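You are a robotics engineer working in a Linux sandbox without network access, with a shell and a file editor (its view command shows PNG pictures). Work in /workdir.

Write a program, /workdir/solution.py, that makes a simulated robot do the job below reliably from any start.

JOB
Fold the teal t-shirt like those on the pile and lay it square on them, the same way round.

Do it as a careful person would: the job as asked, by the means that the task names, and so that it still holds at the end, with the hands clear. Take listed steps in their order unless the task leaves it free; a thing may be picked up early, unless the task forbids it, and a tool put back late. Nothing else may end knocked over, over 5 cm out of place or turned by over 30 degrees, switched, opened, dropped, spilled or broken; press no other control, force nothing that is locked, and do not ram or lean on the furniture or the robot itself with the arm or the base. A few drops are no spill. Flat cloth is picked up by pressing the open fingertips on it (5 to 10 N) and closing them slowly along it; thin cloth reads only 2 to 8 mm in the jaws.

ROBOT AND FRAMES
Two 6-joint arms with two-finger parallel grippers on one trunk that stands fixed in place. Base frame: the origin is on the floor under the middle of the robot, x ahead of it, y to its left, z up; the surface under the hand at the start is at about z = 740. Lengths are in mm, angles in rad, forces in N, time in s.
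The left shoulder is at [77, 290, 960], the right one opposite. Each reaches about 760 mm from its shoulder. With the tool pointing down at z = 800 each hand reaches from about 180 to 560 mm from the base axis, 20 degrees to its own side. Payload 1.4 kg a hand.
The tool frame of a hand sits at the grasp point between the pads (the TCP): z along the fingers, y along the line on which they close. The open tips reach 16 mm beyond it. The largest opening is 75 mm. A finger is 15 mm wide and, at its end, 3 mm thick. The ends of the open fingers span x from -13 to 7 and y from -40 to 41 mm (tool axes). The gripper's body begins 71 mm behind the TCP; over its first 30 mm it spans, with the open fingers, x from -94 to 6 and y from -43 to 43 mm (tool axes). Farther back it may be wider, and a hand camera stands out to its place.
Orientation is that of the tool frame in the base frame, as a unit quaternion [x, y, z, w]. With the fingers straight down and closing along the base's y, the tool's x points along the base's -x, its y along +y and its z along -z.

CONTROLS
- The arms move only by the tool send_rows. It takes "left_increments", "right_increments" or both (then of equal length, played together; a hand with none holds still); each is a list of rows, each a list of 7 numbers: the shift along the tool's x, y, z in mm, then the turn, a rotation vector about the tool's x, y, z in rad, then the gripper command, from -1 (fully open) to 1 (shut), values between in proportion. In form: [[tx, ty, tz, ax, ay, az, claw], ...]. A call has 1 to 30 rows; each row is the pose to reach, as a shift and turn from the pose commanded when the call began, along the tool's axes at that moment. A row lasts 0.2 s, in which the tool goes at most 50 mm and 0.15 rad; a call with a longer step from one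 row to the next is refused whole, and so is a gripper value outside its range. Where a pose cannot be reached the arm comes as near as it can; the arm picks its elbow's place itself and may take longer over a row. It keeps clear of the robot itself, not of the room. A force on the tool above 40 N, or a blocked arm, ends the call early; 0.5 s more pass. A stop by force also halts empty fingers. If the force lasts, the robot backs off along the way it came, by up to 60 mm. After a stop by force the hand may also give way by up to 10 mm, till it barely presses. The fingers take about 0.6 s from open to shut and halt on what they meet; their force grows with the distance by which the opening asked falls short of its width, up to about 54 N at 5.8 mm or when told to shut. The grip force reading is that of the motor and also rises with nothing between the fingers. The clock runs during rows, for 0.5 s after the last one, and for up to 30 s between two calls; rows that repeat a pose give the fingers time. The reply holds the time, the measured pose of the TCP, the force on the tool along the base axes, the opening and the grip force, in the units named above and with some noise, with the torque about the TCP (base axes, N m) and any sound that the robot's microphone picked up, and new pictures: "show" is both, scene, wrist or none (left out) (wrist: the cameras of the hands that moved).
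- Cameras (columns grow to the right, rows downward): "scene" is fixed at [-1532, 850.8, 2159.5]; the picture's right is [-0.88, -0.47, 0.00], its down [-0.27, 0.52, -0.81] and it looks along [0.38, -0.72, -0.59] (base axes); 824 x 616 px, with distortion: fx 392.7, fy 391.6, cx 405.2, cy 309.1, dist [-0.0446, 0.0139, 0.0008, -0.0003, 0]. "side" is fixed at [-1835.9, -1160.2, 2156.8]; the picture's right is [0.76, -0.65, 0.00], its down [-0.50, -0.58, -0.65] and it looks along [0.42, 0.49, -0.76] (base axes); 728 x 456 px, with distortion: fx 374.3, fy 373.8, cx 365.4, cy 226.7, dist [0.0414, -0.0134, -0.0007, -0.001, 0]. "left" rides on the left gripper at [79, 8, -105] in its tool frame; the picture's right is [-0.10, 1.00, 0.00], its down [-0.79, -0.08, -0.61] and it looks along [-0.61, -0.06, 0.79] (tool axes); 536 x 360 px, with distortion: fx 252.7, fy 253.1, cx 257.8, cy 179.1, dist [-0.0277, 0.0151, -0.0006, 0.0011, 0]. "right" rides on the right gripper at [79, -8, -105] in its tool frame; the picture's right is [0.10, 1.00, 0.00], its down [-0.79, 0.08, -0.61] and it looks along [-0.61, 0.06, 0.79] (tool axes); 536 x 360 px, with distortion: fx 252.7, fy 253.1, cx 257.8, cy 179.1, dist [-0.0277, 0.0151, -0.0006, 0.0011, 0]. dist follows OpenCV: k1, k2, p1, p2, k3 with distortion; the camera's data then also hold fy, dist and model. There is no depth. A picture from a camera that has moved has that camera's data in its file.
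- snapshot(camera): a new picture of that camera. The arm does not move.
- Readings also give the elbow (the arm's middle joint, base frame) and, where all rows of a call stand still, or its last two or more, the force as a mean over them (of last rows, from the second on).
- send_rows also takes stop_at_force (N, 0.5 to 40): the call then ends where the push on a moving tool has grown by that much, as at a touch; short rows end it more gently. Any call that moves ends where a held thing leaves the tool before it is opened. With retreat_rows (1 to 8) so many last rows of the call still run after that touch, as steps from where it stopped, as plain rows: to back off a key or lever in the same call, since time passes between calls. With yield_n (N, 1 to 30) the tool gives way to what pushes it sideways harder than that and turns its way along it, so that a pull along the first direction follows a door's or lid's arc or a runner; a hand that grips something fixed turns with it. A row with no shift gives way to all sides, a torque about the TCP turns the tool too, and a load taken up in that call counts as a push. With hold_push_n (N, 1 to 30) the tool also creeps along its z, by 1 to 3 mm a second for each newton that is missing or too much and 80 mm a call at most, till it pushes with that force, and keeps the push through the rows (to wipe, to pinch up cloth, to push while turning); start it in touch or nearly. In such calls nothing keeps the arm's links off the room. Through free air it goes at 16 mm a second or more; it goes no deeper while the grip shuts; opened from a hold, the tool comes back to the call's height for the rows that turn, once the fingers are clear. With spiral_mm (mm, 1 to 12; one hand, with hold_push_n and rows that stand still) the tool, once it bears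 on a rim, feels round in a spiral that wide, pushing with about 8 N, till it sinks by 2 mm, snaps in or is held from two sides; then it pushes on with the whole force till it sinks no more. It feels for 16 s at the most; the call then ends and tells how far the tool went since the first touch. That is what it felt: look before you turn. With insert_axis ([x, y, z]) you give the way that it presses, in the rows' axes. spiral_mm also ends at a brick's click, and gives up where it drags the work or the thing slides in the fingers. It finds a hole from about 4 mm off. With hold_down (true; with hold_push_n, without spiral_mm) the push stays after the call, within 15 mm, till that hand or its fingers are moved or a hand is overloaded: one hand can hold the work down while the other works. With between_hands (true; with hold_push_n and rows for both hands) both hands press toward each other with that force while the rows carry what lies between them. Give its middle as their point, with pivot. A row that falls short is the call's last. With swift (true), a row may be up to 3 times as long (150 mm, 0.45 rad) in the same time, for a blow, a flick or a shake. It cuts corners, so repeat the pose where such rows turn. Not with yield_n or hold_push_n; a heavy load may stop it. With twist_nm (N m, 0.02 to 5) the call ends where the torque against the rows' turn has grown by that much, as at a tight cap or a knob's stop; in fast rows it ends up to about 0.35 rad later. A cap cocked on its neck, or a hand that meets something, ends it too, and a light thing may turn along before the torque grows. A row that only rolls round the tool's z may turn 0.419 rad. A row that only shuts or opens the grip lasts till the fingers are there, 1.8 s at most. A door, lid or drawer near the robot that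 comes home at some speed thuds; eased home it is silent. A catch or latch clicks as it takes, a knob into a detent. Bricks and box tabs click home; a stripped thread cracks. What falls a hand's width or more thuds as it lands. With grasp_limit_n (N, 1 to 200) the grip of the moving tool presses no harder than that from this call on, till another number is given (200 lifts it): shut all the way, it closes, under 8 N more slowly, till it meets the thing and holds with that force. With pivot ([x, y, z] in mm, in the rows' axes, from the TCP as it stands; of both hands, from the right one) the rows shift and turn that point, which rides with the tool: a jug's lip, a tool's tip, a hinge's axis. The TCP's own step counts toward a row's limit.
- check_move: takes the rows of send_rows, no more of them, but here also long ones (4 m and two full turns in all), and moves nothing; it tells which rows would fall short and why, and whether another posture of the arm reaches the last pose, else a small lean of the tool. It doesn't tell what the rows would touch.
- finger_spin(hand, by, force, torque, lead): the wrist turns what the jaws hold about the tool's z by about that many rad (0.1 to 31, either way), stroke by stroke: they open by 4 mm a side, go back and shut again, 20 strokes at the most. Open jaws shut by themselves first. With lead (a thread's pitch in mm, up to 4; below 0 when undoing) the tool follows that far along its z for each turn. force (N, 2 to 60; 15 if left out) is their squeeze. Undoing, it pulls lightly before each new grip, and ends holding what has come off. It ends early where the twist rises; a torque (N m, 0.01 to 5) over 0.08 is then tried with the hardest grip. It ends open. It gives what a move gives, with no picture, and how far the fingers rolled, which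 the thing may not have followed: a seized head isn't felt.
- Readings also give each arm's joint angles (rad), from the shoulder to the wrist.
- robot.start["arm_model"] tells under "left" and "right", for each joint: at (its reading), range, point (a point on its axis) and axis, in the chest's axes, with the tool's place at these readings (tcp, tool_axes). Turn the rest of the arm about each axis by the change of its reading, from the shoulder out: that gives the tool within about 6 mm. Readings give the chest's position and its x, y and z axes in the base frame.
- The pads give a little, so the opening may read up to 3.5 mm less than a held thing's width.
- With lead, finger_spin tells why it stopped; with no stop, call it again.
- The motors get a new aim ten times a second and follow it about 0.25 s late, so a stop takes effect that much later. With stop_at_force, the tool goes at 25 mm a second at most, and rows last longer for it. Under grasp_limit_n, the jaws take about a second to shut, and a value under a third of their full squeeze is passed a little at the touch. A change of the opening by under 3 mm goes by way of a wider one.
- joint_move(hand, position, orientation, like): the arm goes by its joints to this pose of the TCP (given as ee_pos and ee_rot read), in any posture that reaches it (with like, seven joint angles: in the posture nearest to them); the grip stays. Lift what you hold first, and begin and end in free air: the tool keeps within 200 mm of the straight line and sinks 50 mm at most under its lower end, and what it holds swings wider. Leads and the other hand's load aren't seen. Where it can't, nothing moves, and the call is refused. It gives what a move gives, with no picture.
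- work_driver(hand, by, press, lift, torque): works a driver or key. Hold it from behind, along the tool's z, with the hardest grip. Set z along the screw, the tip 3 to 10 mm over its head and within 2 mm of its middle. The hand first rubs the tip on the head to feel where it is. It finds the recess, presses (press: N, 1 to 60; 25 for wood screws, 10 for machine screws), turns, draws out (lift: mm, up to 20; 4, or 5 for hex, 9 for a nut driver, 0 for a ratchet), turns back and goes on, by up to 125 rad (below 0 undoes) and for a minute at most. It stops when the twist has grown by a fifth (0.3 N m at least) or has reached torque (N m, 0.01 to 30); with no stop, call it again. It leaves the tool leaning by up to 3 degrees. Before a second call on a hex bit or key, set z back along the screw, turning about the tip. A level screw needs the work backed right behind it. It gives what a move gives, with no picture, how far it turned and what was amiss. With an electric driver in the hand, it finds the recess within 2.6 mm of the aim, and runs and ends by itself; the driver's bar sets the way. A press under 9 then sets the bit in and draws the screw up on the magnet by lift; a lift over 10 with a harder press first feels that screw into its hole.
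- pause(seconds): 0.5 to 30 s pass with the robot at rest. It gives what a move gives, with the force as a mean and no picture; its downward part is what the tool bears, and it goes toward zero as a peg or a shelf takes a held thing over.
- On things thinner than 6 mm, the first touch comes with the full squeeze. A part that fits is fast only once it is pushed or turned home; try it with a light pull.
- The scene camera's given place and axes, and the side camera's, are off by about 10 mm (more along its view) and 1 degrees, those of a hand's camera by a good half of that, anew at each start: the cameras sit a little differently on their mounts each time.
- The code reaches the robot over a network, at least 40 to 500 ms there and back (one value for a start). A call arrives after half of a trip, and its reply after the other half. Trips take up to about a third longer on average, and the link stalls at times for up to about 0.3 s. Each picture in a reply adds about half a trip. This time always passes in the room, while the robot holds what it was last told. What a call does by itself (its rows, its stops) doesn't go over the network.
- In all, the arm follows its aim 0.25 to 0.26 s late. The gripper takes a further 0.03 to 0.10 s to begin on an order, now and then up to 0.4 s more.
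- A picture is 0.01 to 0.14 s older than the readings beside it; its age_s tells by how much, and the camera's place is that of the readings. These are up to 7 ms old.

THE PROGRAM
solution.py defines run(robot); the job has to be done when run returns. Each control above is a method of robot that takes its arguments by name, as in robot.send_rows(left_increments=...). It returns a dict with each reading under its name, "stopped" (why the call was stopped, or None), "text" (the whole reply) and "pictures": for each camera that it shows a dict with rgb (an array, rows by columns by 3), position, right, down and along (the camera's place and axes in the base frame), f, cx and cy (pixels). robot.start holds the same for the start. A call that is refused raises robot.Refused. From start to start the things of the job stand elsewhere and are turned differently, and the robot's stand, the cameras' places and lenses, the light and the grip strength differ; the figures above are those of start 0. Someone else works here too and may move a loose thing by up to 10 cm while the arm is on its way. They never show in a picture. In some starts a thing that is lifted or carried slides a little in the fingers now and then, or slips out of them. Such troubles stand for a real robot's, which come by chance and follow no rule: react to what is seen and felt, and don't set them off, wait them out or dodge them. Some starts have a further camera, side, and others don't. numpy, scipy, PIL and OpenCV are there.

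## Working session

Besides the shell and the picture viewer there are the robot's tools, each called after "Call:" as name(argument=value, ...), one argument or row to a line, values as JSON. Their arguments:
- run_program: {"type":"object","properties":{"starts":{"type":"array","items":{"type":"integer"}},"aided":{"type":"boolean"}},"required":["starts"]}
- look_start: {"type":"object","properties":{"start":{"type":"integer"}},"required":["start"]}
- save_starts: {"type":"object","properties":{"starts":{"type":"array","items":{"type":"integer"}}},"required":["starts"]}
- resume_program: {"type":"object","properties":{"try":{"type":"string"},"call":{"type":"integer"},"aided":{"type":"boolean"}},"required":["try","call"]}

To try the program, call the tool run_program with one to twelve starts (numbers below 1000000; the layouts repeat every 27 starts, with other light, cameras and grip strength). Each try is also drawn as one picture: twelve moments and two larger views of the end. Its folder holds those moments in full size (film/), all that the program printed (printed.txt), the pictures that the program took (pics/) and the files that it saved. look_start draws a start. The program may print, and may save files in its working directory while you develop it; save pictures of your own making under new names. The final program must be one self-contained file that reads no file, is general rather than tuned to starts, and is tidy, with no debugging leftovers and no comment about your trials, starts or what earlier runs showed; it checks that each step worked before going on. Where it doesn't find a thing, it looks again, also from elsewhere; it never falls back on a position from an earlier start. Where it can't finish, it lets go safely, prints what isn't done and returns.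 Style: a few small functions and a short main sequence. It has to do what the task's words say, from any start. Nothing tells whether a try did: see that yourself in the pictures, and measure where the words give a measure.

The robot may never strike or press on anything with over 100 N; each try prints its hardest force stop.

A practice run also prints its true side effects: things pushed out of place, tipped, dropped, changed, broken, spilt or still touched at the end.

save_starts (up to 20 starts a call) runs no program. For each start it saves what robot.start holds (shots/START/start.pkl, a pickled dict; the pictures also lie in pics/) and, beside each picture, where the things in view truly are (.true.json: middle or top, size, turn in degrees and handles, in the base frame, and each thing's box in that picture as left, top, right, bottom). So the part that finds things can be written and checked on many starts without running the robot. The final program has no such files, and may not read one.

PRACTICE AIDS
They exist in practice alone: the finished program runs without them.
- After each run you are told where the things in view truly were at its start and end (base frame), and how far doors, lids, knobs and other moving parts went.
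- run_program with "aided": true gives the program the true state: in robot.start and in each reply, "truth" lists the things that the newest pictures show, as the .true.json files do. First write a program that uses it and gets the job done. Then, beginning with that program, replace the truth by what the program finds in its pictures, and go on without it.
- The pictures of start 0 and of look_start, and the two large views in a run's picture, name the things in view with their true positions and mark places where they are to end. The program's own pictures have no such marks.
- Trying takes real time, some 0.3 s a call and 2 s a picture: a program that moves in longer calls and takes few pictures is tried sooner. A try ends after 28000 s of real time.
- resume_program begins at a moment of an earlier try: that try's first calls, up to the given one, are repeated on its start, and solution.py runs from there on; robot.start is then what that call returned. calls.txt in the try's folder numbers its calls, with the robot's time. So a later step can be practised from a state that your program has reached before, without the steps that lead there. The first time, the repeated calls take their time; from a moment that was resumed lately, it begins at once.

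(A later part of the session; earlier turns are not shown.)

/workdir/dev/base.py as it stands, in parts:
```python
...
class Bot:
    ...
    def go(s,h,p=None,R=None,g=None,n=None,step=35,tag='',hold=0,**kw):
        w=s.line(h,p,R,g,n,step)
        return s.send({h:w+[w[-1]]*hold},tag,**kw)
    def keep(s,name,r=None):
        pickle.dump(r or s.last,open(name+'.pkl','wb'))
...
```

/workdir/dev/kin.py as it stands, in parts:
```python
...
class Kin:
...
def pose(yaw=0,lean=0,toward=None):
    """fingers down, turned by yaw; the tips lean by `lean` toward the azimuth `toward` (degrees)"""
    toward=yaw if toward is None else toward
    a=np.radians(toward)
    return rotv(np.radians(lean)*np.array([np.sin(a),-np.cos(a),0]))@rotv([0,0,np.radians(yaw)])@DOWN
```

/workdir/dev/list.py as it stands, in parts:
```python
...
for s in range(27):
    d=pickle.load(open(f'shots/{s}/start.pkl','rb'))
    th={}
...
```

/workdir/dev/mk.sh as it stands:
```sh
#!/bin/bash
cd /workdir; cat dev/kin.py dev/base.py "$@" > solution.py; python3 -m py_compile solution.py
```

View /workdir/dev/s.png

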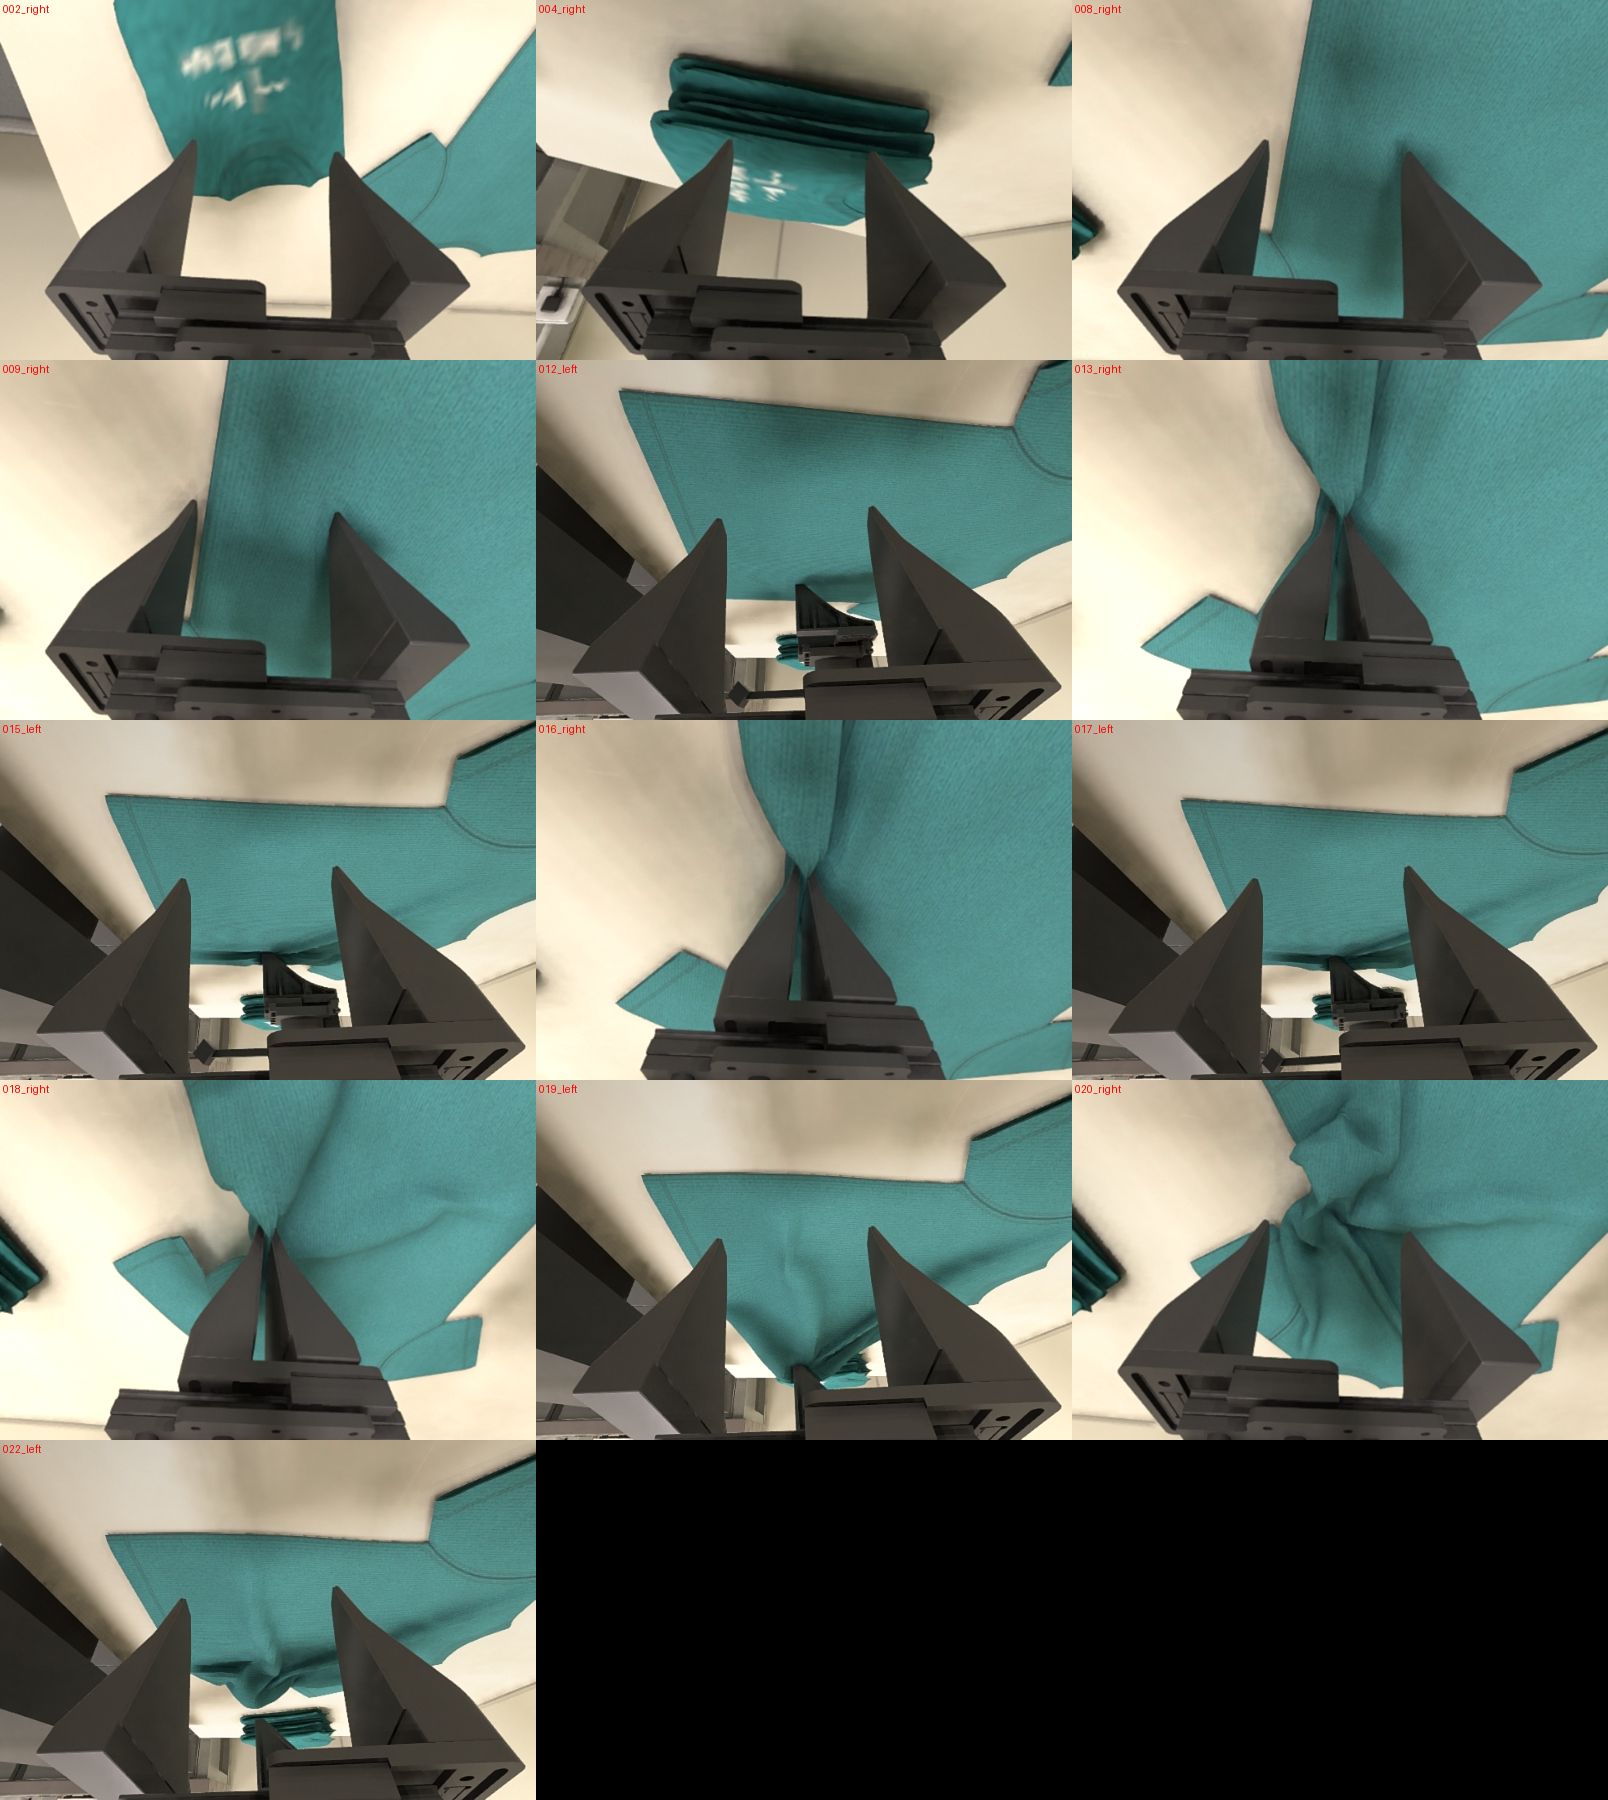

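```bash
cd /workdir; which gcc cc g++ clang; python3 -c "import numba" ; python3 -c "import cv2,scipy;print(cv2.__version__,scipy.__version__)"
cat > dev/e2.py <<'E'
def run(robot):
    import itertools
    b=Bot(robot)
    k=Kin(robot.start,'right')
    def chk(h,p,R):
        row=[*map(float,b.R[h].T@(np.array(p)-b.p[h])),*map(float,Rot.from_matrix(b.R[h].T@R).as_rotvec()),-1]
        return row
    b.go('left',[330,380,950],pose(0,0))
    b.go('right',[380,-150,850],pose(0,0))
    r=robot.check_move(right_increments=[chk('right',[330,-100,760],pose(0,0)),chk('right',[130,-100,760],pose(0,0))])
    print({k:v for k,v in r.items() if k!='pictures'})
    i=0
    for h,o in (('right','left'),('left','right')):
        s=1 if h=='left' else -1
        b.go(o,[330,-s*380,950],pose(0,0))
        for p,yaw,lean,tw in [((330,100,970),0,0,0),((330,0,970),0,0,0),((400,0,1000),0,20,0),((420,50,1080),0,35,0),((400,100,900),0,0,0),((380,200,950),-45,0,0),((420,200,950),-90,10,0),((420,150,930),-100,10,-20),((380,50,930),30,0,0),((350,0,900),-30,0,0),((300,0,950),-60,0,0),((450,50,850),-20,15,0),((450,100,800),0,15,0)]:
            b.go(h,[p[0],s*p[1]+40,p[2]],pose(s*yaw,lean,s*tw),hold=2,show='wrist',tag='cal'); b.keep(f'cal{i:02d}'); i+=1
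    b.keep('start',robot.start)
E
dev/mk.sh dev/e2.py
```

```text
4.12.0 1.16.1
which: no gcc in (/usr/local/sbin:/usr/local/bin:/usr/sbin:/usr/bin:/sbin:/bin)
which: no cc in (/usr/local/sbin:/usr/local/bin:/usr/sbin:/usr/bin:/sbin:/bin)
which: no g++ in (/usr/local/sbin:/usr/local/bin:/usr/sbin:/usr/bin:/sbin:/bin)
which: no clang in (/usr/local/sbin:/usr/local/bin:/usr/sbin:/usr/bin:/sbin:/bin)
Traceback (most recent call last):
  File "<string>", line 1, in <module>
    import numba
ModuleNotFoundError: No module named 'numba'
```

Call:
run_program(
  starts=[0,27,54,3,16,21],
  aided=true,
)

```text
start 0: the program ran to its end; ended at 66 s after 31 calls; force stops 0; side effects: none; picture: runs/006_start0/film.png
truly, at the start (base frame, mm): teal t-shirt middle [437.0, 44.0, 742.0]; folded teal t-shirt middle [410.0, -393.0, 792.0], turned -72.0 degrees; folded teal t-shirt middle [421.0, -392.0, 771.0], turned -71.0 degrees; folded teal t-shirt middle [413.0, -387.0, 750.0], turned -73.0 degrees
truly, at the end (base frame, mm): teal t-shirt middle [437.0, 44.0, 742.0]; folded teal t-shirt middle [410.0, -393.0, 792.0], turned -72.0 degrees; folded teal t-shirt middle [421.0, -392.0, 771.0], turned -71.0 degrees; folded teal t-shirt middle [413.0, -387.0, 750.0], turned -73.0 degrees
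, -1.6] w 75.0 0.0
     ["left joints allow a turn about the tool's z of: [2.793, -1.396]"]
-- cal clock 42.3 real 2.6 stopped None
    left cmd [ 400.   40. 1000.] at [391.2  39.8 991.4] drot [ 0.7  2.5 -0.2] F [-1.4, 0.7, -1.5] w 75.0 0.0
     ["left joints allow a turn about the tool's z of: [2.793, -1.396]"]
-- cal clock 43.9 real 2.5 stopped None
    left cmd [ 420.   90. 1080.] at [ 416.1   84.4 1079.4] drot [-0.4  1.  -0.2] F [1.5, -1.6, 1.0] w 75.0 0.0
     ["left joints allow a turn about the tool's z of: [2.618, -1.571]"]
-- cal clock 46.1 real 3.3 stopped None
    left cmd [400. 140. 900.] at [401.3 139.9 907.7] drot [ 0.3 -1.3  0.5] F [0.0, -1.0, 1.0] w 75.0 0.1
     ["left joints allow a turn about the tool's z of: [2.443, -1.571]"]
-- cal clock 48.6 real 4.5 stopped None
    left cmd [380. 240. 950.] at [383.6 238.5 946.2] drot [ 0.6 -0.   0.6] F [0.0, -0.3, -0.2] w 75.0 0.0
     ["left joints allow a turn about the tool's z of: [1.571, -2.618]"]
-- cal clock 51.0 real 3.5 stopped None
    left cmd [420. 240. 950.] at [419.6 240.7 945.1] drot [-0.4  1.6  0.9] F [3.1, -0.8, -0.3] w 75.0 0.1
     ["left joints allow a turn about the tool's z of: [0.698, -3.491]"]
-- cal clock 52.5 real 2.6 stopped None
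    left cmd [420. 190. 930.] at [421.6 194.3 937.9] drot [ 0.2 -0.8  1.2] F [-0.6, -0.5, 0.4] w 75.0 0.1
     ["left joints allow a turn about the tool's z of: [0.698, -3.491]"]
-- cal clock 57.1 real 5.5 stopped None
    left cmd [380.  90. 930.] at [388.5  92.  932.8] drot [ 0.1 -1.5 -0.2] F [1.5, 0.2, 0.0] w 75.0 0.2
     ["left joints allow a turn about the tool's z of: [3.142, -1.047]"]
-- cal clock 60.0 real 3.9 stopped None
    left cmd [350.  40. 900.] at [347.8  45.9 904.4] drot [ 0.4 -0.2  1. ] F [-1.5, 2.0, 0.5] w 75.0 0.0
     ["left joints allow a turn about the tool's z of: [2.269, -1.92]"]
-- cal clock 62.1 real 3.7 stopped None
    left cmd [300.  40. 950.] at [306.5  36.8 944.5] drot [ 0.3 -0.3  1.1] F [1.7, -1.6, 0.4] w 75.0 0.1
     ["left joints allow a turn about the tool's z of: [1.92, -2.269]"]
-- cal clock 64.3 real 3.2 stopped None
    left cmd [450.  90. 850.] at [445.2  90.9 854.5] drot [-0.4  0.7 -1. ] F [-1.6, 0.9, 0.7] w 75.0 0.1
     ["left joints allow a turn about the tool's z of: [2.269, -1.92]"]
-- cal clock 66.0 real 2.8 stopped None
    left cmd [450. 140. 800.] at [449.6 141.4 799.3] drot [ 0.8  0.4 -0.7] F [1.7, -1.3, -0.2] w 75.0 0.1
     ["left joints allow a turn about the tool's z of: [2.443, -1.745]"]

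start 27: the program ran to its end; ended at 75 s after 31 calls; force stops 0; side effects: none; picture: runs/006_start27/film.png
truly, at the start (base frame, mm): teal t-shirt middle [437.0, 44.0, 742.0]; folded teal t-shirt middle [410.0, -393.0, 792.0], turned -72.0 degrees; folded teal t-shirt middle [421.0, -392.0, 771.0], turned -71.0 degrees; folded teal t-shirt middle [413.0, -387.0, 750.0], turned -73.0 degrees
truly, at the end (base frame, mm): teal t-shirt middle [437.0, 44.0, 742.0]; folded teal t-shirt middle [410.0, -393.0, 792.0], turned -72.0 degrees; folded teal t-shirt middle [421.0, -392.0, 771.0], turned -71.0 degrees; folded teal t-shirt middle [413.0, -387.0, 750.0], turned -73.0 degrees
, 2.5, -1.8] w 74.9 0.0
     ["left joints allow a turn about the tool's z of: [2.793, -1.396]"]
-- cal clock 47.8 real 3.2 stopped None
    left cmd [ 400.   40. 1000.] at [390.7  39.6 987.7] drot [1.  3.  0.1] F [-0.7, 0.1, -1.2] w 74.9 0.0
     ["left joints allow a turn about the tool's z of: [2.793, -1.396]"]
-- cal clock 49.7 real 3.5 stopped None
    left cmd [ 420.   90. 1080.] at [ 418.1   85.8 1074. ] drot [-0.2  1.4  0.2] F [2.0, -2.2, 1.4] w 74.9 0.1
     ["left joints allow a turn about the tool's z of: [2.618, -1.571]"]
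-- cal clock 52.3 real 3.4 stopped None
    left cmd [400. 140. 900.] at [401.7 138.2 907.1] drot [ 0.3 -1.3  0.3] F [-0.7, -1.0, 0.1] w 74.9 0.0
     ["left joints allow a turn about the tool's z of: [2.443, -1.571]"]
-- cal clock 55.0 real 3.8 stopped None
    left cmd [380. 240. 950.] at [385.4 237.4 946.7] drot [ 0.4 -0.5  0.7] F [3.0, -0.6, 0.7] w 74.9 0.1
     ["left joints allow a turn about the tool's z of: [1.571, -2.618]"]
-- cal clock 57.8 real 4.2 stopped None
    left cmd [420. 240. 950.] at [418.4 241.5 944.9] drot [-0.3  1.6  1.2] F [2.8, 0.4, 0.3] w 74.9 0.1
     ["left joints allow a turn about the tool's z of: [0.698, -3.491]"]
-- cal clock 59.5 real 2.5 stopped None
    left cmd [420. 190. 930.] at [422.7 192.5 940.5] drot [ 0.  -1.1  1.2] F [0.1, 0.7, 1.8] w 74.9 0.0
     ["left joints allow a turn about the tool's z of: [0.698, -3.491]"]
-- cal clock 64.5 real 5.6 stopped None
    left cmd [380.  90. 930.] at [386.7  92.7 930.2] drot [ 0.3 -1.1 -0.2] F [2.2, -0.9, 0.7] w 74.9 0.1
     ["left joints allow a turn about the tool's z of: [3.142, -1.047]"]
-- cal clock 67.7 real 4.5 stopped None
    left cmd [350.  40. 900.] at [347.9  45.7 904.6] drot [ 0.8 -0.1  1.1] F [-1.5, 0.6, 0.6] w 74.9 0.1
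     ["left joints allow a turn about the tool's z of: [2.269, -1.92]"]
-- cal clock 70.1 real 3.2 stopped None
    left cmd [300.  40. 950.] at [306.   38.9 942.5] drot [ 0.4 -0.5  1.2] F [2.3, -2.0, 1.1] w 74.9 0.1
     ["left joints allow a turn about the tool's z of: [1.92, -2.269]"]
-- cal clock 72.6 real 3.7 stopped None
    left cmd [450.  90. 850.] at [444.3  90.9 853.2] drot [-0.2  1.2 -1. ] F [-2.1, 1.0, -0.3] w 74.9 0.1
     ["left joints allow a turn about the tool's z of: [2.269, -1.92]"]
-- cal clock 74.6 real 2.8 stopped None
    left cmd [450. 140. 800.] at [450.4 140.6 799.1] drot [ 1.   0.4 -0.4] F [2.2, -0.6, -1.0] w 74.9 0.0
     ["left joints allow a turn about the tool's z of: [2.443, -1.571]"]

start 54: the program ran to its end; ended at 78 s after 31 calls; force stops 0; side effects: none; picture: runs/006_start54/film.png
truly, at the start (base frame, mm): teal t-shirt middle [437.0, 44.0, 742.0]; folded teal t-shirt middle [410.0, -393.0, 792.0], turned -72.0 degrees; folded teal t-shirt middle [421.0, -392.0, 771.0], turned -71.0 degrees; folded teal t-shirt middle [413.0, -387.0, 750.0], turned -73.0 degrees
truly, at the end (base frame, mm): teal t-shirt middle [437.0, 44.0, 742.0]; folded teal t-shirt middle [410.0, -393.0, 792.0], turned -72.0 degrees; folded teal t-shirt middle [421.0, -392.0, 771.0], turned -71.0 degrees; folded teal t-shirt middle [413.0, -387.0, 750.0], turned -73.0 degrees; flow battery leaflet middle [625.0, 196.0, 543.0], turned -90.0 degrees
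0, -1.9] w 74.9 0.0
     ["left joints allow a turn about the tool's z of: [2.793, -1.396]"]
-- cal clock 49.7 real 3.2 stopped None
    left cmd [ 400.   40. 1000.] at [391.3  39.9 988.5] drot [ 1.   2.6 -0.2] F [-0.6, 0.2, -1.6] w 74.9 0.0
     ["left joints allow a turn about the tool's z of: [2.793, -1.396]"]
-- cal clock 51.8 real 3.6 stopped None
    left cmd [ 420.   90. 1080.] at [ 416.8   85.2 1077.3] drot [-0.5  1.4 -0.3] F [2.4, -2.1, 1.6] w 74.9 0.0
     ["left joints allow a turn about the tool's z of: [2.618, -1.571]"]
-- cal clock 54.5 real 3.9 stopped None
    left cmd [400. 140. 900.] at [402.5 138.3 907.5] drot [ 0.2 -1.1  0.1] F [-0.3, -0.1, 1.3] w 74.9 0.1
     ["left joints allow a turn about the tool's z of: [2.443, -1.571]"]
-- cal clock 57.3 real 3.9 stopped None
    left cmd [380. 240. 950.] at [387.1 235.9 945.7] drot [ 0.5 -0.5  0.6] F [2.4, -2.0, -0.2] w 74.9 0.1
     ["left joints allow a turn about the tool's z of: [1.571, -2.618]"]
-- cal clock 60.2 real 4.0 stopped None
    left cmd [420. 240. 950.] at [420.3 240.2 944.7] drot [-0.2  1.6  0.8] F [2.8, -0.1, 0.1] w 74.9 0.0
     ["left joints allow a turn about the tool's z of: [0.698, -3.491]"]
-- cal clock 62.1 real 2.7 stopped None
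    left cmd [420. 190. 930.] at [420.9 193.8 935.1] drot [ 0.3 -0.6  1.1] F [0.7, -0.2, 0.5] w 74.9 0.0
     ["left joints allow a turn about the tool's z of: [0.698, -3.491]"]
-- cal clock 67.2 real 5.7 stopped None
    left cmd [380.  90. 930.] at [384.4  93.4 928.2] drot [ 0.5 -0.6 -0.5] F [1.1, -1.0, -0.2] w 74.9 0.1
     ["left joints allow a turn about the tool's z of: [3.142, -1.047]"]
-- cal clock 70.4 real 4.5 stopped None
    left cmd [350.  40. 900.] at [346.3  47.1 905.2] drot [0.8 0.  1. ] F [-2.0, 2.2, -0.7] w 74.9 0.0
     ["left joints allow a turn about the tool's z of: [2.269, -1.92]"]
-- cal clock 72.9 real 3.6 stopped None
    left cmd [300.  40. 950.] at [305.7  38.5 944.4] drot [ 0.3 -0.7  1.2] F [2.0, -1.8, 0.5] w 74.9 0.1
     ["left joints allow a turn about the tool's z of: [1.92, -2.269]"]
-- cal clock 75.6 real 4.0 stopped None
    left cmd [450.  90. 850.] at [444.8  90.6 854. ] drot [-0.   0.7 -1.2] F [-2.9, 1.0, -0.7] w 74.9 0.0
     ["left joints allow a turn about the tool's z of: [2.269, -1.92]"]
-- cal clock 77.6 real 2.9 stopped None
    left cmd [450. 140. 800.] at [448.9 142.2 798.7] drot [ 0.9  0.6 -0.8] F [1.7, -0.5, 0.1] w 74.9 0.1
     ["left joints allow a turn about the tool's z of: [2.443, -1.745]"]

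start 3: the program ran to its end; ended at 69 s after 31 calls; force stops 0; side effects: none; picture: runs/006_start3/film.png
truly, at the start (base frame, mm): teal t-shirt middle [488.0, 110.0, 742.0]; folded teal t-shirt middle [469.0, -346.0, 792.0], turned -104.0 degrees; folded teal t-shirt middle [478.0, -356.0, 771.0], turned -103.0 degrees; folded teal t-shirt middle [473.0, -347.0, 750.0], turned -105.0 degrees
truly, at the end (base frame, mm): teal t-shirt middle [488.0, 110.0, 742.0]; folded teal t-shirt middle [469.0, -346.0, 792.0], turned -104.0 degrees; folded teal t-shirt middle [478.0, -356.0, 771.0], turned -103.0 degrees; folded teal t-shirt middle [473.0, -347.0, 750.0], turned -105.0 degrees; flow battery leaflet middle [675.0, 246.0, 543.0], turned -90.0 degrees
2.8, -1.4] w 74.9 0.0
     ["left joints allow a turn about the tool's z of: [2.793, -1.396]"]
-- cal clock 44.0 real 2.6 stopped None
    left cmd [ 400.   40. 1000.] at [392.2  38.8 994.9] drot [0.1 2.1 0. ] F [-2.5, 0.8, -2.1] w 74.9 0.0
     ["left joints allow a turn about the tool's z of: [2.793, -1.396]"]
-- cal clock 45.7 real 2.5 stopped None
    left cmd [ 420.   90. 1080.] at [ 417.7   84.9 1077. ] drot [-0.8  1.4 -0.1] F [1.6, -2.6, 1.1] w 74.9 0.1
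     ["left joints allow a turn about the tool's z of: [2.618, -1.571]"]
-- cal clock 48.1 real 3.4 stopped None
    left cmd [400. 140. 900.] at [403.5 138.3 907.1] drot [ 0.3 -1.   0.6] F [-0.1, -0.6, 0.1] w 74.9 0.0
     ["left joints allow a turn about the tool's z of: [2.443, -1.571]"]
-- cal clock 50.6 real 3.4 stopped None
    left cmd [380. 240. 950.] at [388.2 236.4 947.2] drot [ 0.5 -0.2  0.3] F [3.2, -1.4, -0.3] w 74.9 0.1
     ["left joints allow a turn about the tool's z of: [1.571, -2.618]"]
-- cal clock 53.2 real 3.2 stopped None
    left cmd [420. 240. 950.] at [420.5 240.  943.7] drot [-0.6  1.4  1.1] F [2.3, -0.5, 0.7] w 74.9 0.1
     ["left joints allow a turn about the tool's z of: [0.698, -3.491]"]
-- cal clock 54.9 real 2.8 stopped None
    left cmd [420. 190. 930.] at [420.3 192.  937.9] drot [-0.  -0.9  1. ] F [1.4, 0.2, 1.0] w 74.9 0.1
     ["left joints allow a turn about the tool's z of: [0.698, -3.491]"]
-- cal clock 59.6 real 4.3 stopped None
    left cmd [380.  90. 930.] at [387.4  92.5 931.2] drot [ 0.1 -1.3 -0.6] F [2.2, -0.5, 1.1] w 74.9 0.1
     ["left joints allow a turn about the tool's z of: [3.142, -1.047]"]
-- cal clock 62.6 real 4.2 stopped None
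    left cmd [350.  40. 900.] at [348.9  46.8 905.7] drot [ 0.3 -0.3  1.3] F [-2.4, 2.4, 0.4] w 74.9 0.1
     ["left joints allow a turn about the tool's z of: [2.269, -1.92]"]
-- cal clock 64.7 real 2.5 stopped None
    left cmd [300.  40. 950.] at [305.8  37.6 943.5] drot [ 0.2 -0.4  1.2] F [1.9, -1.8, 0.7] w 74.9 0.1
     ["left joints allow a turn about the tool's z of: [1.92, -2.269]"]
-- cal clock 67.1 real 3.2 stopped None
    left cmd [450.  90. 850.] at [445.   91.1 854.6] drot [-0.5  0.8 -1.4] F [-2.1, 1.2, -0.1] w 74.9 0.0
     ["left joints allow a turn about the tool's z of: [2.269, -1.92]"]
-- cal clock 68.9 real 3.1 stopped None
    left cmd [450. 140. 800.] at [450.  141.1 800.3] drot [ 0.7  0.1 -1.1] F [0.5, -0.6, -0.3] w 74.9 0.0
     ["left joints allow a turn about the tool's z of: [2.443, -1.745]"]

start 16: the program ran to its end; ended at 72 s after 31 calls; force stops 0; side effects: none; picture: runs/006_start16/film.png
truly, at the start (base frame, mm): teal t-shirt middle [496.0, 123.0, 742.0]; folded teal t-shirt middle [393.0, -320.0, 792.0], turned -102.0 degrees; folded teal t-shirt middle [402.0, -331.0, 771.0], turned -101.0 degrees; folded teal t-shirt middle [397.0, -322.0, 750.0], turned -104.0 degrees
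truly, at the end (base frame, mm): teal t-shirt middle [496.0, 123.0, 742.0]; folded teal t-shirt middle [393.0, -320.0, 792.0], turned -102.0 degrees; folded teal t-shirt middle [402.0, -331.0, 771.0], turned -101.0 degrees; folded teal t-shirt middle [397.0, -322.0, 750.0], turned -104.0 degrees
.8, 2.9, -1.1] w 75.0 0.1
     ["left joints allow a turn about the tool's z of: [2.793, -1.396]"]
-- cal clock 45.6 real 2.9 stopped None
    left cmd [ 400.   40. 1000.] at [392.2  40.8 991.9] drot [ 0.6  2.6 -0. ] F [-0.9, 0.7, -1.5] w 75.0 0.1
     ["left joints allow a turn about the tool's z of: [2.793, -1.396]"]
-- cal clock 47.4 real 3.0 stopped None
    left cmd [ 420.   90. 1080.] at [ 417.3   84.9 1076.6] drot [-0.5  1.4 -0.3] F [2.1, -2.4, 1.8] w 75.0 0.1
     ["left joints allow a turn about the tool's z of: [2.618, -1.571]"]
-- cal clock 49.9 real 3.4 stopped None
    left cmd [400. 140. 900.] at [399.1 141.3 901. ] drot [ 0.7 -0.5  0.5] F [0.9, -0.3, 0.8] w 75.0 0.0
     ["left joints allow a turn about the tool's z of: [2.443, -1.571]"]
-- cal clock 52.5 real 3.6 stopped None
    left cmd [380. 240. 950.] at [386.  238.  944.2] drot [ 0.6 -0.3  0.6] F [3.1, -0.6, 0.4] w 75.0 0.0
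     ["left joints allow a turn about the tool's z of: [1.571, -2.618]"]
-- cal clock 55.2 real 3.6 stopped None
    left cmd [420. 240. 950.] at [420.3 239.9 945.4] drot [-0.6  1.6  1.4] F [2.0, 0.4, 0.2] w 75.0 0.1
     ["left joints allow a turn about the tool's z of: [0.698, -3.491]"]
-- cal clock 56.9 real 2.5 stopped None
    left cmd [420. 190. 930.] at [422.6 193.8 938.4] drot [ 0.2 -1.   1.2] F [0.1, 0.7, 1.2] w 75.0 0.0
     ["left joints allow a turn about the tool's z of: [0.698, -3.491]"]
-- cal clock 61.8 real 6.1 stopped None
    left cmd [380.  90. 930.] at [388.   91.3 930.2] drot [ 0.2 -1.4 -0.6] F [2.2, -0.3, 0.6] w 75.0 0.1
     ["left joints allow a turn about the tool's z of: [3.142, -1.047]"]
-- cal clock 64.8 real 4.2 stopped None
    left cmd [350.  40. 900.] at [345.7  46.7 903.3] drot [0.9 0.1 1.1] F [-2.8, 2.3, -0.3] w 75.0 0.1
     ["left joints allow a turn about the tool's z of: [2.269, -1.92]"]
-- cal clock 67.1 real 2.8 stopped None
    left cmd [300.  40. 950.] at [305.7  38.6 943. ] drot [ 0.3 -0.3  1.1] F [1.0, -1.5, 0.8] w 75.0 0.1
     ["left joints allow a turn about the tool's z of: [1.92, -2.269]"]
-- cal clock 69.5 real 3.4 stopped None
    left cmd [450.  90. 850.] at [445.2  90.1 857.2] drot [-0.6  0.2 -1.3] F [-0.5, 0.0, 0.1] w 75.0 0.1
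     ["left joints allow a turn about the tool's z of: [2.269, -1.92]"]
-- cal clock 71.4 real 2.9 stopped None
    left cmd [450. 140. 800.] at [447.3 144.2 800.4] drot [ 1.   0.3 -0.8] F [1.7, -0.1, 0.6] w 75.0 0.1
     ["left joints allow a turn about the tool's z of: [2.443, -1.745]"]

start 21: the program ran to its end; ended at 76 s after 31 calls; force stops 0; side effects: none; picture: runs/006_start21/film.png
truly, at the start (base frame, mm): teal t-shirt middle [464.0, -8.0, 742.0]; folded teal t-shirt middle [451.0, -473.0, 792.0], turned -107.0 degrees; folded teal t-shirt middle [459.0, -481.0, 771.0], turned -106.0 degrees; folded teal t-shirt middle [454.0, -472.0, 750.0], turned -109.0 degrees
truly, at the end (base frame, mm): teal t-shirt middle [464.0, -8.0, 742.0]; folded teal t-shirt middle [451.0, -473.0, 792.0], turned -107.0 degrees; folded teal t-shirt middle [459.0, -481.0, 771.0], turned -106.0 degrees; folded teal t-shirt middle [454.0, -472.0, 750.0], turned -109.0 degrees
3.1, 2.2, -1.1] w 75.1 0.0
     ["left joints allow a turn about the tool's z of: [2.793, -1.396]"]
-- cal clock 48.0 real 2.6 stopped None
    left cmd [ 400.   40. 1000.] at [390.9  41.5 989.9] drot [1.1 2.8 0.1] F [-0.5, 0.0, -0.9] w 75.1 0.1
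     ["left joints allow a turn about the tool's z of: [2.793, -1.396]"]
-- cal clock 50.0 real 3.2 stopped None
    left cmd [ 420.   90. 1080.] at [ 417.4   88.  1076.6] drot [-0.3  1.4 -0.1] F [2.2, -2.4, 2.0] w 75.1 0.1
     ["left joints allow a turn about the tool's z of: [2.618, -1.571]"]
-- cal clock 52.6 real 3.2 stopped None
    left cmd [400. 140. 900.] at [401.5 136.7 909.1] drot [-0.1 -1.4  0.2] F [0.5, 0.0, 1.0] w 75.1 0.1
     ["left joints allow a turn about the tool's z of: [2.443, -1.571]"]
-- cal clock 55.4 real 3.6 stopped None
    left cmd [380. 240. 950.] at [386.3 237.9 944.2] drot [ 0.4 -0.5  0.5] F [2.7, -0.9, 0.8] w 75.1 0.1
     ["left joints allow a turn about the tool's z of: [1.571, -2.618]"]
-- cal clock 58.1 real 3.8 stopped None
    left cmd [420. 240. 950.] at [420.3 241.2 943.9] drot [-0.4  1.7  1. ] F [2.8, -0.8, 0.4] w 75.1 0.1
     ["left joints allow a turn about the tool's z of: [0.698, -3.491]"]
-- cal clock 59.9 real 2.4 stopped None
    left cmd [420. 190. 930.] at [421.9 194.8 937.3] drot [ 0.  -0.5  1.2] F [0.3, -0.3, 1.0] w 75.1 0.1
     ["left joints allow a turn about the tool's z of: [0.698, -3.491]"]
-- cal clock 64.9 real 6.2 stopped None
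    left cmd [380.  90. 930.] at [386.1  93.  929.6] drot [ 0.2 -0.8 -0.2] F [2.6, -1.4, 0.9] w 75.1 0.2
     ["left joints allow a turn about the tool's z of: [3.142, -1.047]"]
-- cal clock 68.1 real 3.9 stopped None
    left cmd [350.  40. 900.] at [346.   46.4 905. ] drot [0.6 0.2 0.9] F [-2.3, 2.9, -0.7] w 75.1 0.0
     ["left joints allow a turn about the tool's z of: [2.269, -1.92]"]
-- cal clock 70.5 real 3.1 stopped None
    left cmd [300.  40. 950.] at [306.4  36.6 942.7] drot [ 0.1 -0.2  1.3] F [2.4, -3.1, 0.6] w 75.1 0.0
     ["left joints allow a turn about the tool's z of: [1.92, -2.269]"]
-- cal clock 73.2 real 3.9 stopped None
    left cmd [450.  90. 850.] at [443.8  90.9 858.4] drot [-0.2  0.7 -0.9] F [-2.2, 1.0, 0.3] w 75.1 0.0
     ["left joints allow a turn about the tool's z of: [2.269, -1.92]"]
-- cal clock 75.2 real 3.0 stopped None
    left cmd [450. 140. 800.] at [451.1 142.  802. ] drot [ 1.  -0.1 -0.7] F [0.4, -1.6, -0.3] w 75.1 0.1
     ["left joints allow a turn about the tool's z of: [2.443, -1.745]"]
```

```bash
cd /workdir; head -c 1500 runs/006_start0/printed.txt | tail -c 1000; grep -h "reach" runs/006_start0/printed.txt | cut -c1-200; cat > dev/vis.py <<'E'
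import cv2
def camera(pic):
    K=np.array([[pic['f'],0,pic['cx']],[0,pic.get('fy',pic['f']),pic['cy']],[0,0,1.]])
    R=np.array([pic['right'],pic['down'],pic['along']],float).T
    return K,np.array(pic.get('dist',np.zeros(5)),float),Rot.from_matrix(R).as_matrix(),np.array(pic['position'],float)
def project(cam,P):
    K,d,R,c=cam; X=(np.asarray(P,float)-c)@R
    z=np.maximum(X[...,2],1e-3); x=X[...,0]/z; y=X[...,1]/z; r2=np.minimum(x*x+y*y,4)
    k=1+d[0]*r2+d[1]*r2*r2
    return np.stack([K[0,0]*(x*k+2*d[2]*x*y+d[3]*(r2+2*x*x))+K[0,2],K[1,1]*(y*k+d[2]*(r2+2*y*y)+2*d[3]*x*y)+K[1,2]],-1)
def rays(cam,px):
    K,d,R,c=cam
    n=cv2.undistortPoints(np.asarray(px,float).reshape(-1,1,2),K,d).reshape(-1,2)
    return np.c_[n,np.ones(len(n))]
def onplane(cam,px,z):
    v=rays(cam,px)@cam[2].T
    return cam[3]+v*((z-cam[3][2])/v[:,2:])
def teal(rgb):
    f=cv2.GaussianBlur(rgb.astype(np.float32),(0,0),0.8)
    return (f[...,1]-f[...,0])/(f[...,1]+f[...,0]+10)
E
cat > dev/t1.py <<'E'
exec(open('dev/kin.py').read()); exec(open('dev/vis.py').read())
import pickle
from PIL import Image
ims=[]
for i in (0,2,3,6,7,16,19,20):
    r=pickle.load(open(f'runs/006_start0/cal{i:02d}.pkl','rb'))
    h='right' if i<13 else 'left'
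    pic=r['pictures'][h]; cam=camera(pic)
    X,Y=np.meshgrid(np.arange(800,50,-2.),np.arange(450,-550,-2.),indexing='ij')
    uv=project(cam,np.dstack([X,Y,X*0+743])).astype(np.float32)
    im=cv2.remap(pic['rgb'],uv[...,0],uv[...,1],cv2.INTER_LINEAR)
    for c in [t for t in r['truth'] if t['name']=='teal t-shirt'][0]['corners']:
        cv2.circle(im,(int((450-c[1])/2),int((800-c[0])/2)),3,(255,0,0),-1)
    ims.append(im)
Image.fromarray(np.vstack([np.hstack(ims[:4]),np.hstack(ims[4:])])).resize((1600,600)).save('dev/s.png')
E
python3 dev/t1.py
```

```text
(row 2: the arm would meet the robot's body; short by 40.0 mm and 0.0 rad; no clear posture reaches the last pose from here)", 'right hand would fall short': "row 2 (row 2: the arm would meet the robot's body; short by 40.0 mm and 0.0 rad; no clear posture reaches the last pose from here)", 'truth': [{'name': 'teal t-shirt', 'centre': [437.0, 44.0, 742.0], 'corners': [[523.0, -219.0, 743.0], [579.0, 282.0, 743.0], [225.0, 235.0, 742.0], [189.0, -96.0, 742.0]], 'top_z': 749.0}, {'name': 'folded teal t-shirt', 'centre': [410.0, -393.0, 792.0], 'size': [189.0, 229.0, 21.0], 'yaw': -72.0, 'tilt': 0, 'foot_top_z': [782.0, 802.0]}, {'name': 'folded teal t-shirt', 'centre': [421.0, -392.0, 771.0], 'size': [189.0, 229.0, 21.0], 'yaw': -71.0, 'tilt': 0, 'foot_top_z': [758.0, 783.0]}, {'name': 'folded teal t-shirt', 'centre': [413.0, -387.0, 750.0], 'size': [189.0, 229.0, 21.0], 'yaw': -73.0, 'tilt': 0, 'foot_top_z': [738.0, 762.0]}]}
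--  clock 5.1 real 0.9 stopped None
    left cmd [330. 380. 9{'stopped': None, 'text': "right hand would fall short: row 2 (row 2: the arm would meet the robot's body; short by 40.0 mm and 0.0 rad; no clear posture reaches the last pose from here)", 'right hand
     ['right hand out of reach, approached as far as the arm can: row 3 (row 3: joint 4 at its end (1 is at the shoulder); short by 24.0 mm and 0.0 rad)', "right joints allow a turn about the tool's z
```

View /workdir/dev/s.png

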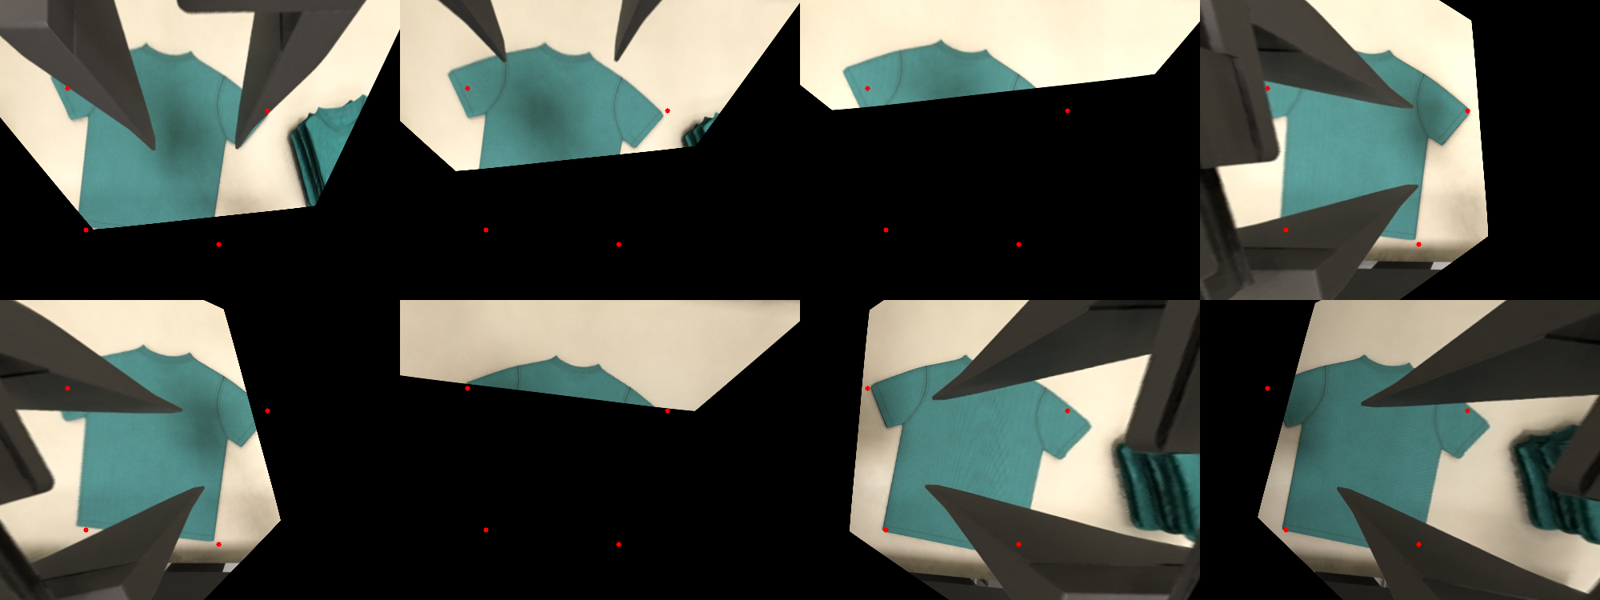

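```bash
cd /workdir; cat >> dev/vis.py <<'E'
def edge_points(rgb):
    """sub-pixel points where teal meets the bright table"""
    t=teal(rgb); g=rgb[...,0].astype(np.float32)
    m=(t>0.12).astype(np.uint8)
    m=cv2.morphologyEx(m,cv2.MORPH_OPEN,np.ones((3,3),np.uint8))
    cs,_=cv2.findContours(m,cv2.RETR_EXTERNAL,cv2.CHAIN_APPROX_NONE)
    from scipy.ndimage import map_coordinates,gaussian_filter1d
    out=[]
    for c in cs:
        if len(c)<60: continue
        c=c[:,0].astype(float); s=gaussian_filter1d(c,2,axis=0,mode='wrap')
        d=np.roll(s,-1,0)-np.roll(s,1,0); n=np.c_[-d[:,1],d[:,0]]; n/=np.linalg.norm(n,axis=1)[:,None]+1e-9
        k=np.arange(-5,5.1,0.5)
        q=s[:,None]+n[:,None]*k[None,:,None]
        v=map_coordinates(g,[q[...,1],q[...,0]],order=1,mode='nearest')
        lo=v[:,:3].mean(1); hi=v[:,-4:].mean(1)
        ok=(hi>1.7*lo)&(hi>90)&(s[:,0]>6)&(s[:,1]>6)&(s[:,0]<rgb.shape[1]-7)&(s[:,1]<rgb.shape[0]-7)
        f=np.clip((hi[:,None]-v)/np.maximum(hi-lo,1)[:,None],0,1)
        o=-5.25+0.5*f.sum(1)
        out.append((s+n*o[:,None])[ok])
    return np.vstack(out) if out else np.zeros((0,2))
E
cat > dev/t2.py <<'E'
exec(open('dev/kin.py').read()); exec(open('dev/vis.py').read())
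import pickle,json
from PIL import Image
from scipy.optimize import least_squares
def frame(corners):
    c=np.array(corners)[:,:2]; c=c[np.argsort(c[:,0])]
    best=None
    import itertools
    for a,b in itertools.combinations(range(4),2):
        if abs(np.linalg.norm(c[a]-c[b])-505)<4: sl=(c[a],c[b]); hem=[c[i] for i in range(4) if i not in(a,b)]
    o=np.mean(hem,0); v=sl[0]-sl[1]; v/=np.linalg.norm(v); v*=np.sign(v[1]); u=np.array([v[1],-v[0]])
    return o,u,v,(np.mean(sl,0)-o)@u,np.linalg.norm(hem[0]-hem[1])
if __name__=='__main__':
  for s in (5,13,16,3):
    d=pickle.load(open(f'shots/{s}/start.pkl','rb'))
    t=[t for t in json.load(open(f'shots/{s}/pics/000_right.true.json'))['things'] if t['name']=='teal t-shirt'][0]
    o,u,v,us,w=frame(t['corners']); print(us,w,(np.array(t['centre'][:2])-o)@u)
  s=13
  d=pickle.load(open(f'shots/{s}/start.pkl','rb'))
  pic=d['pictures']['right']; im=cv2.resize(pic['rgb'],None,fx=3,fy=3,interpolation=cv2.INTER_CUBIC)
  for p in edge_points(pic['rgb']): cv2.circle(im,(int(p[0]*3+1.5),int(p[1]*3+1.5)),1,(255,0,0),-1)
  Image.fromarray(im[:850]).save('dev/s.png')
E
python3 dev/t2.py
```

```text
346.5230675615757 333.0135132393279 231.51336302919228
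346.63454339281924 333.24165405903267 231.55645337481465
346.5922610680206 333.073565447635 231.56532555419489
345.82688208971996 332.74164151785993 231.1972008662651
```

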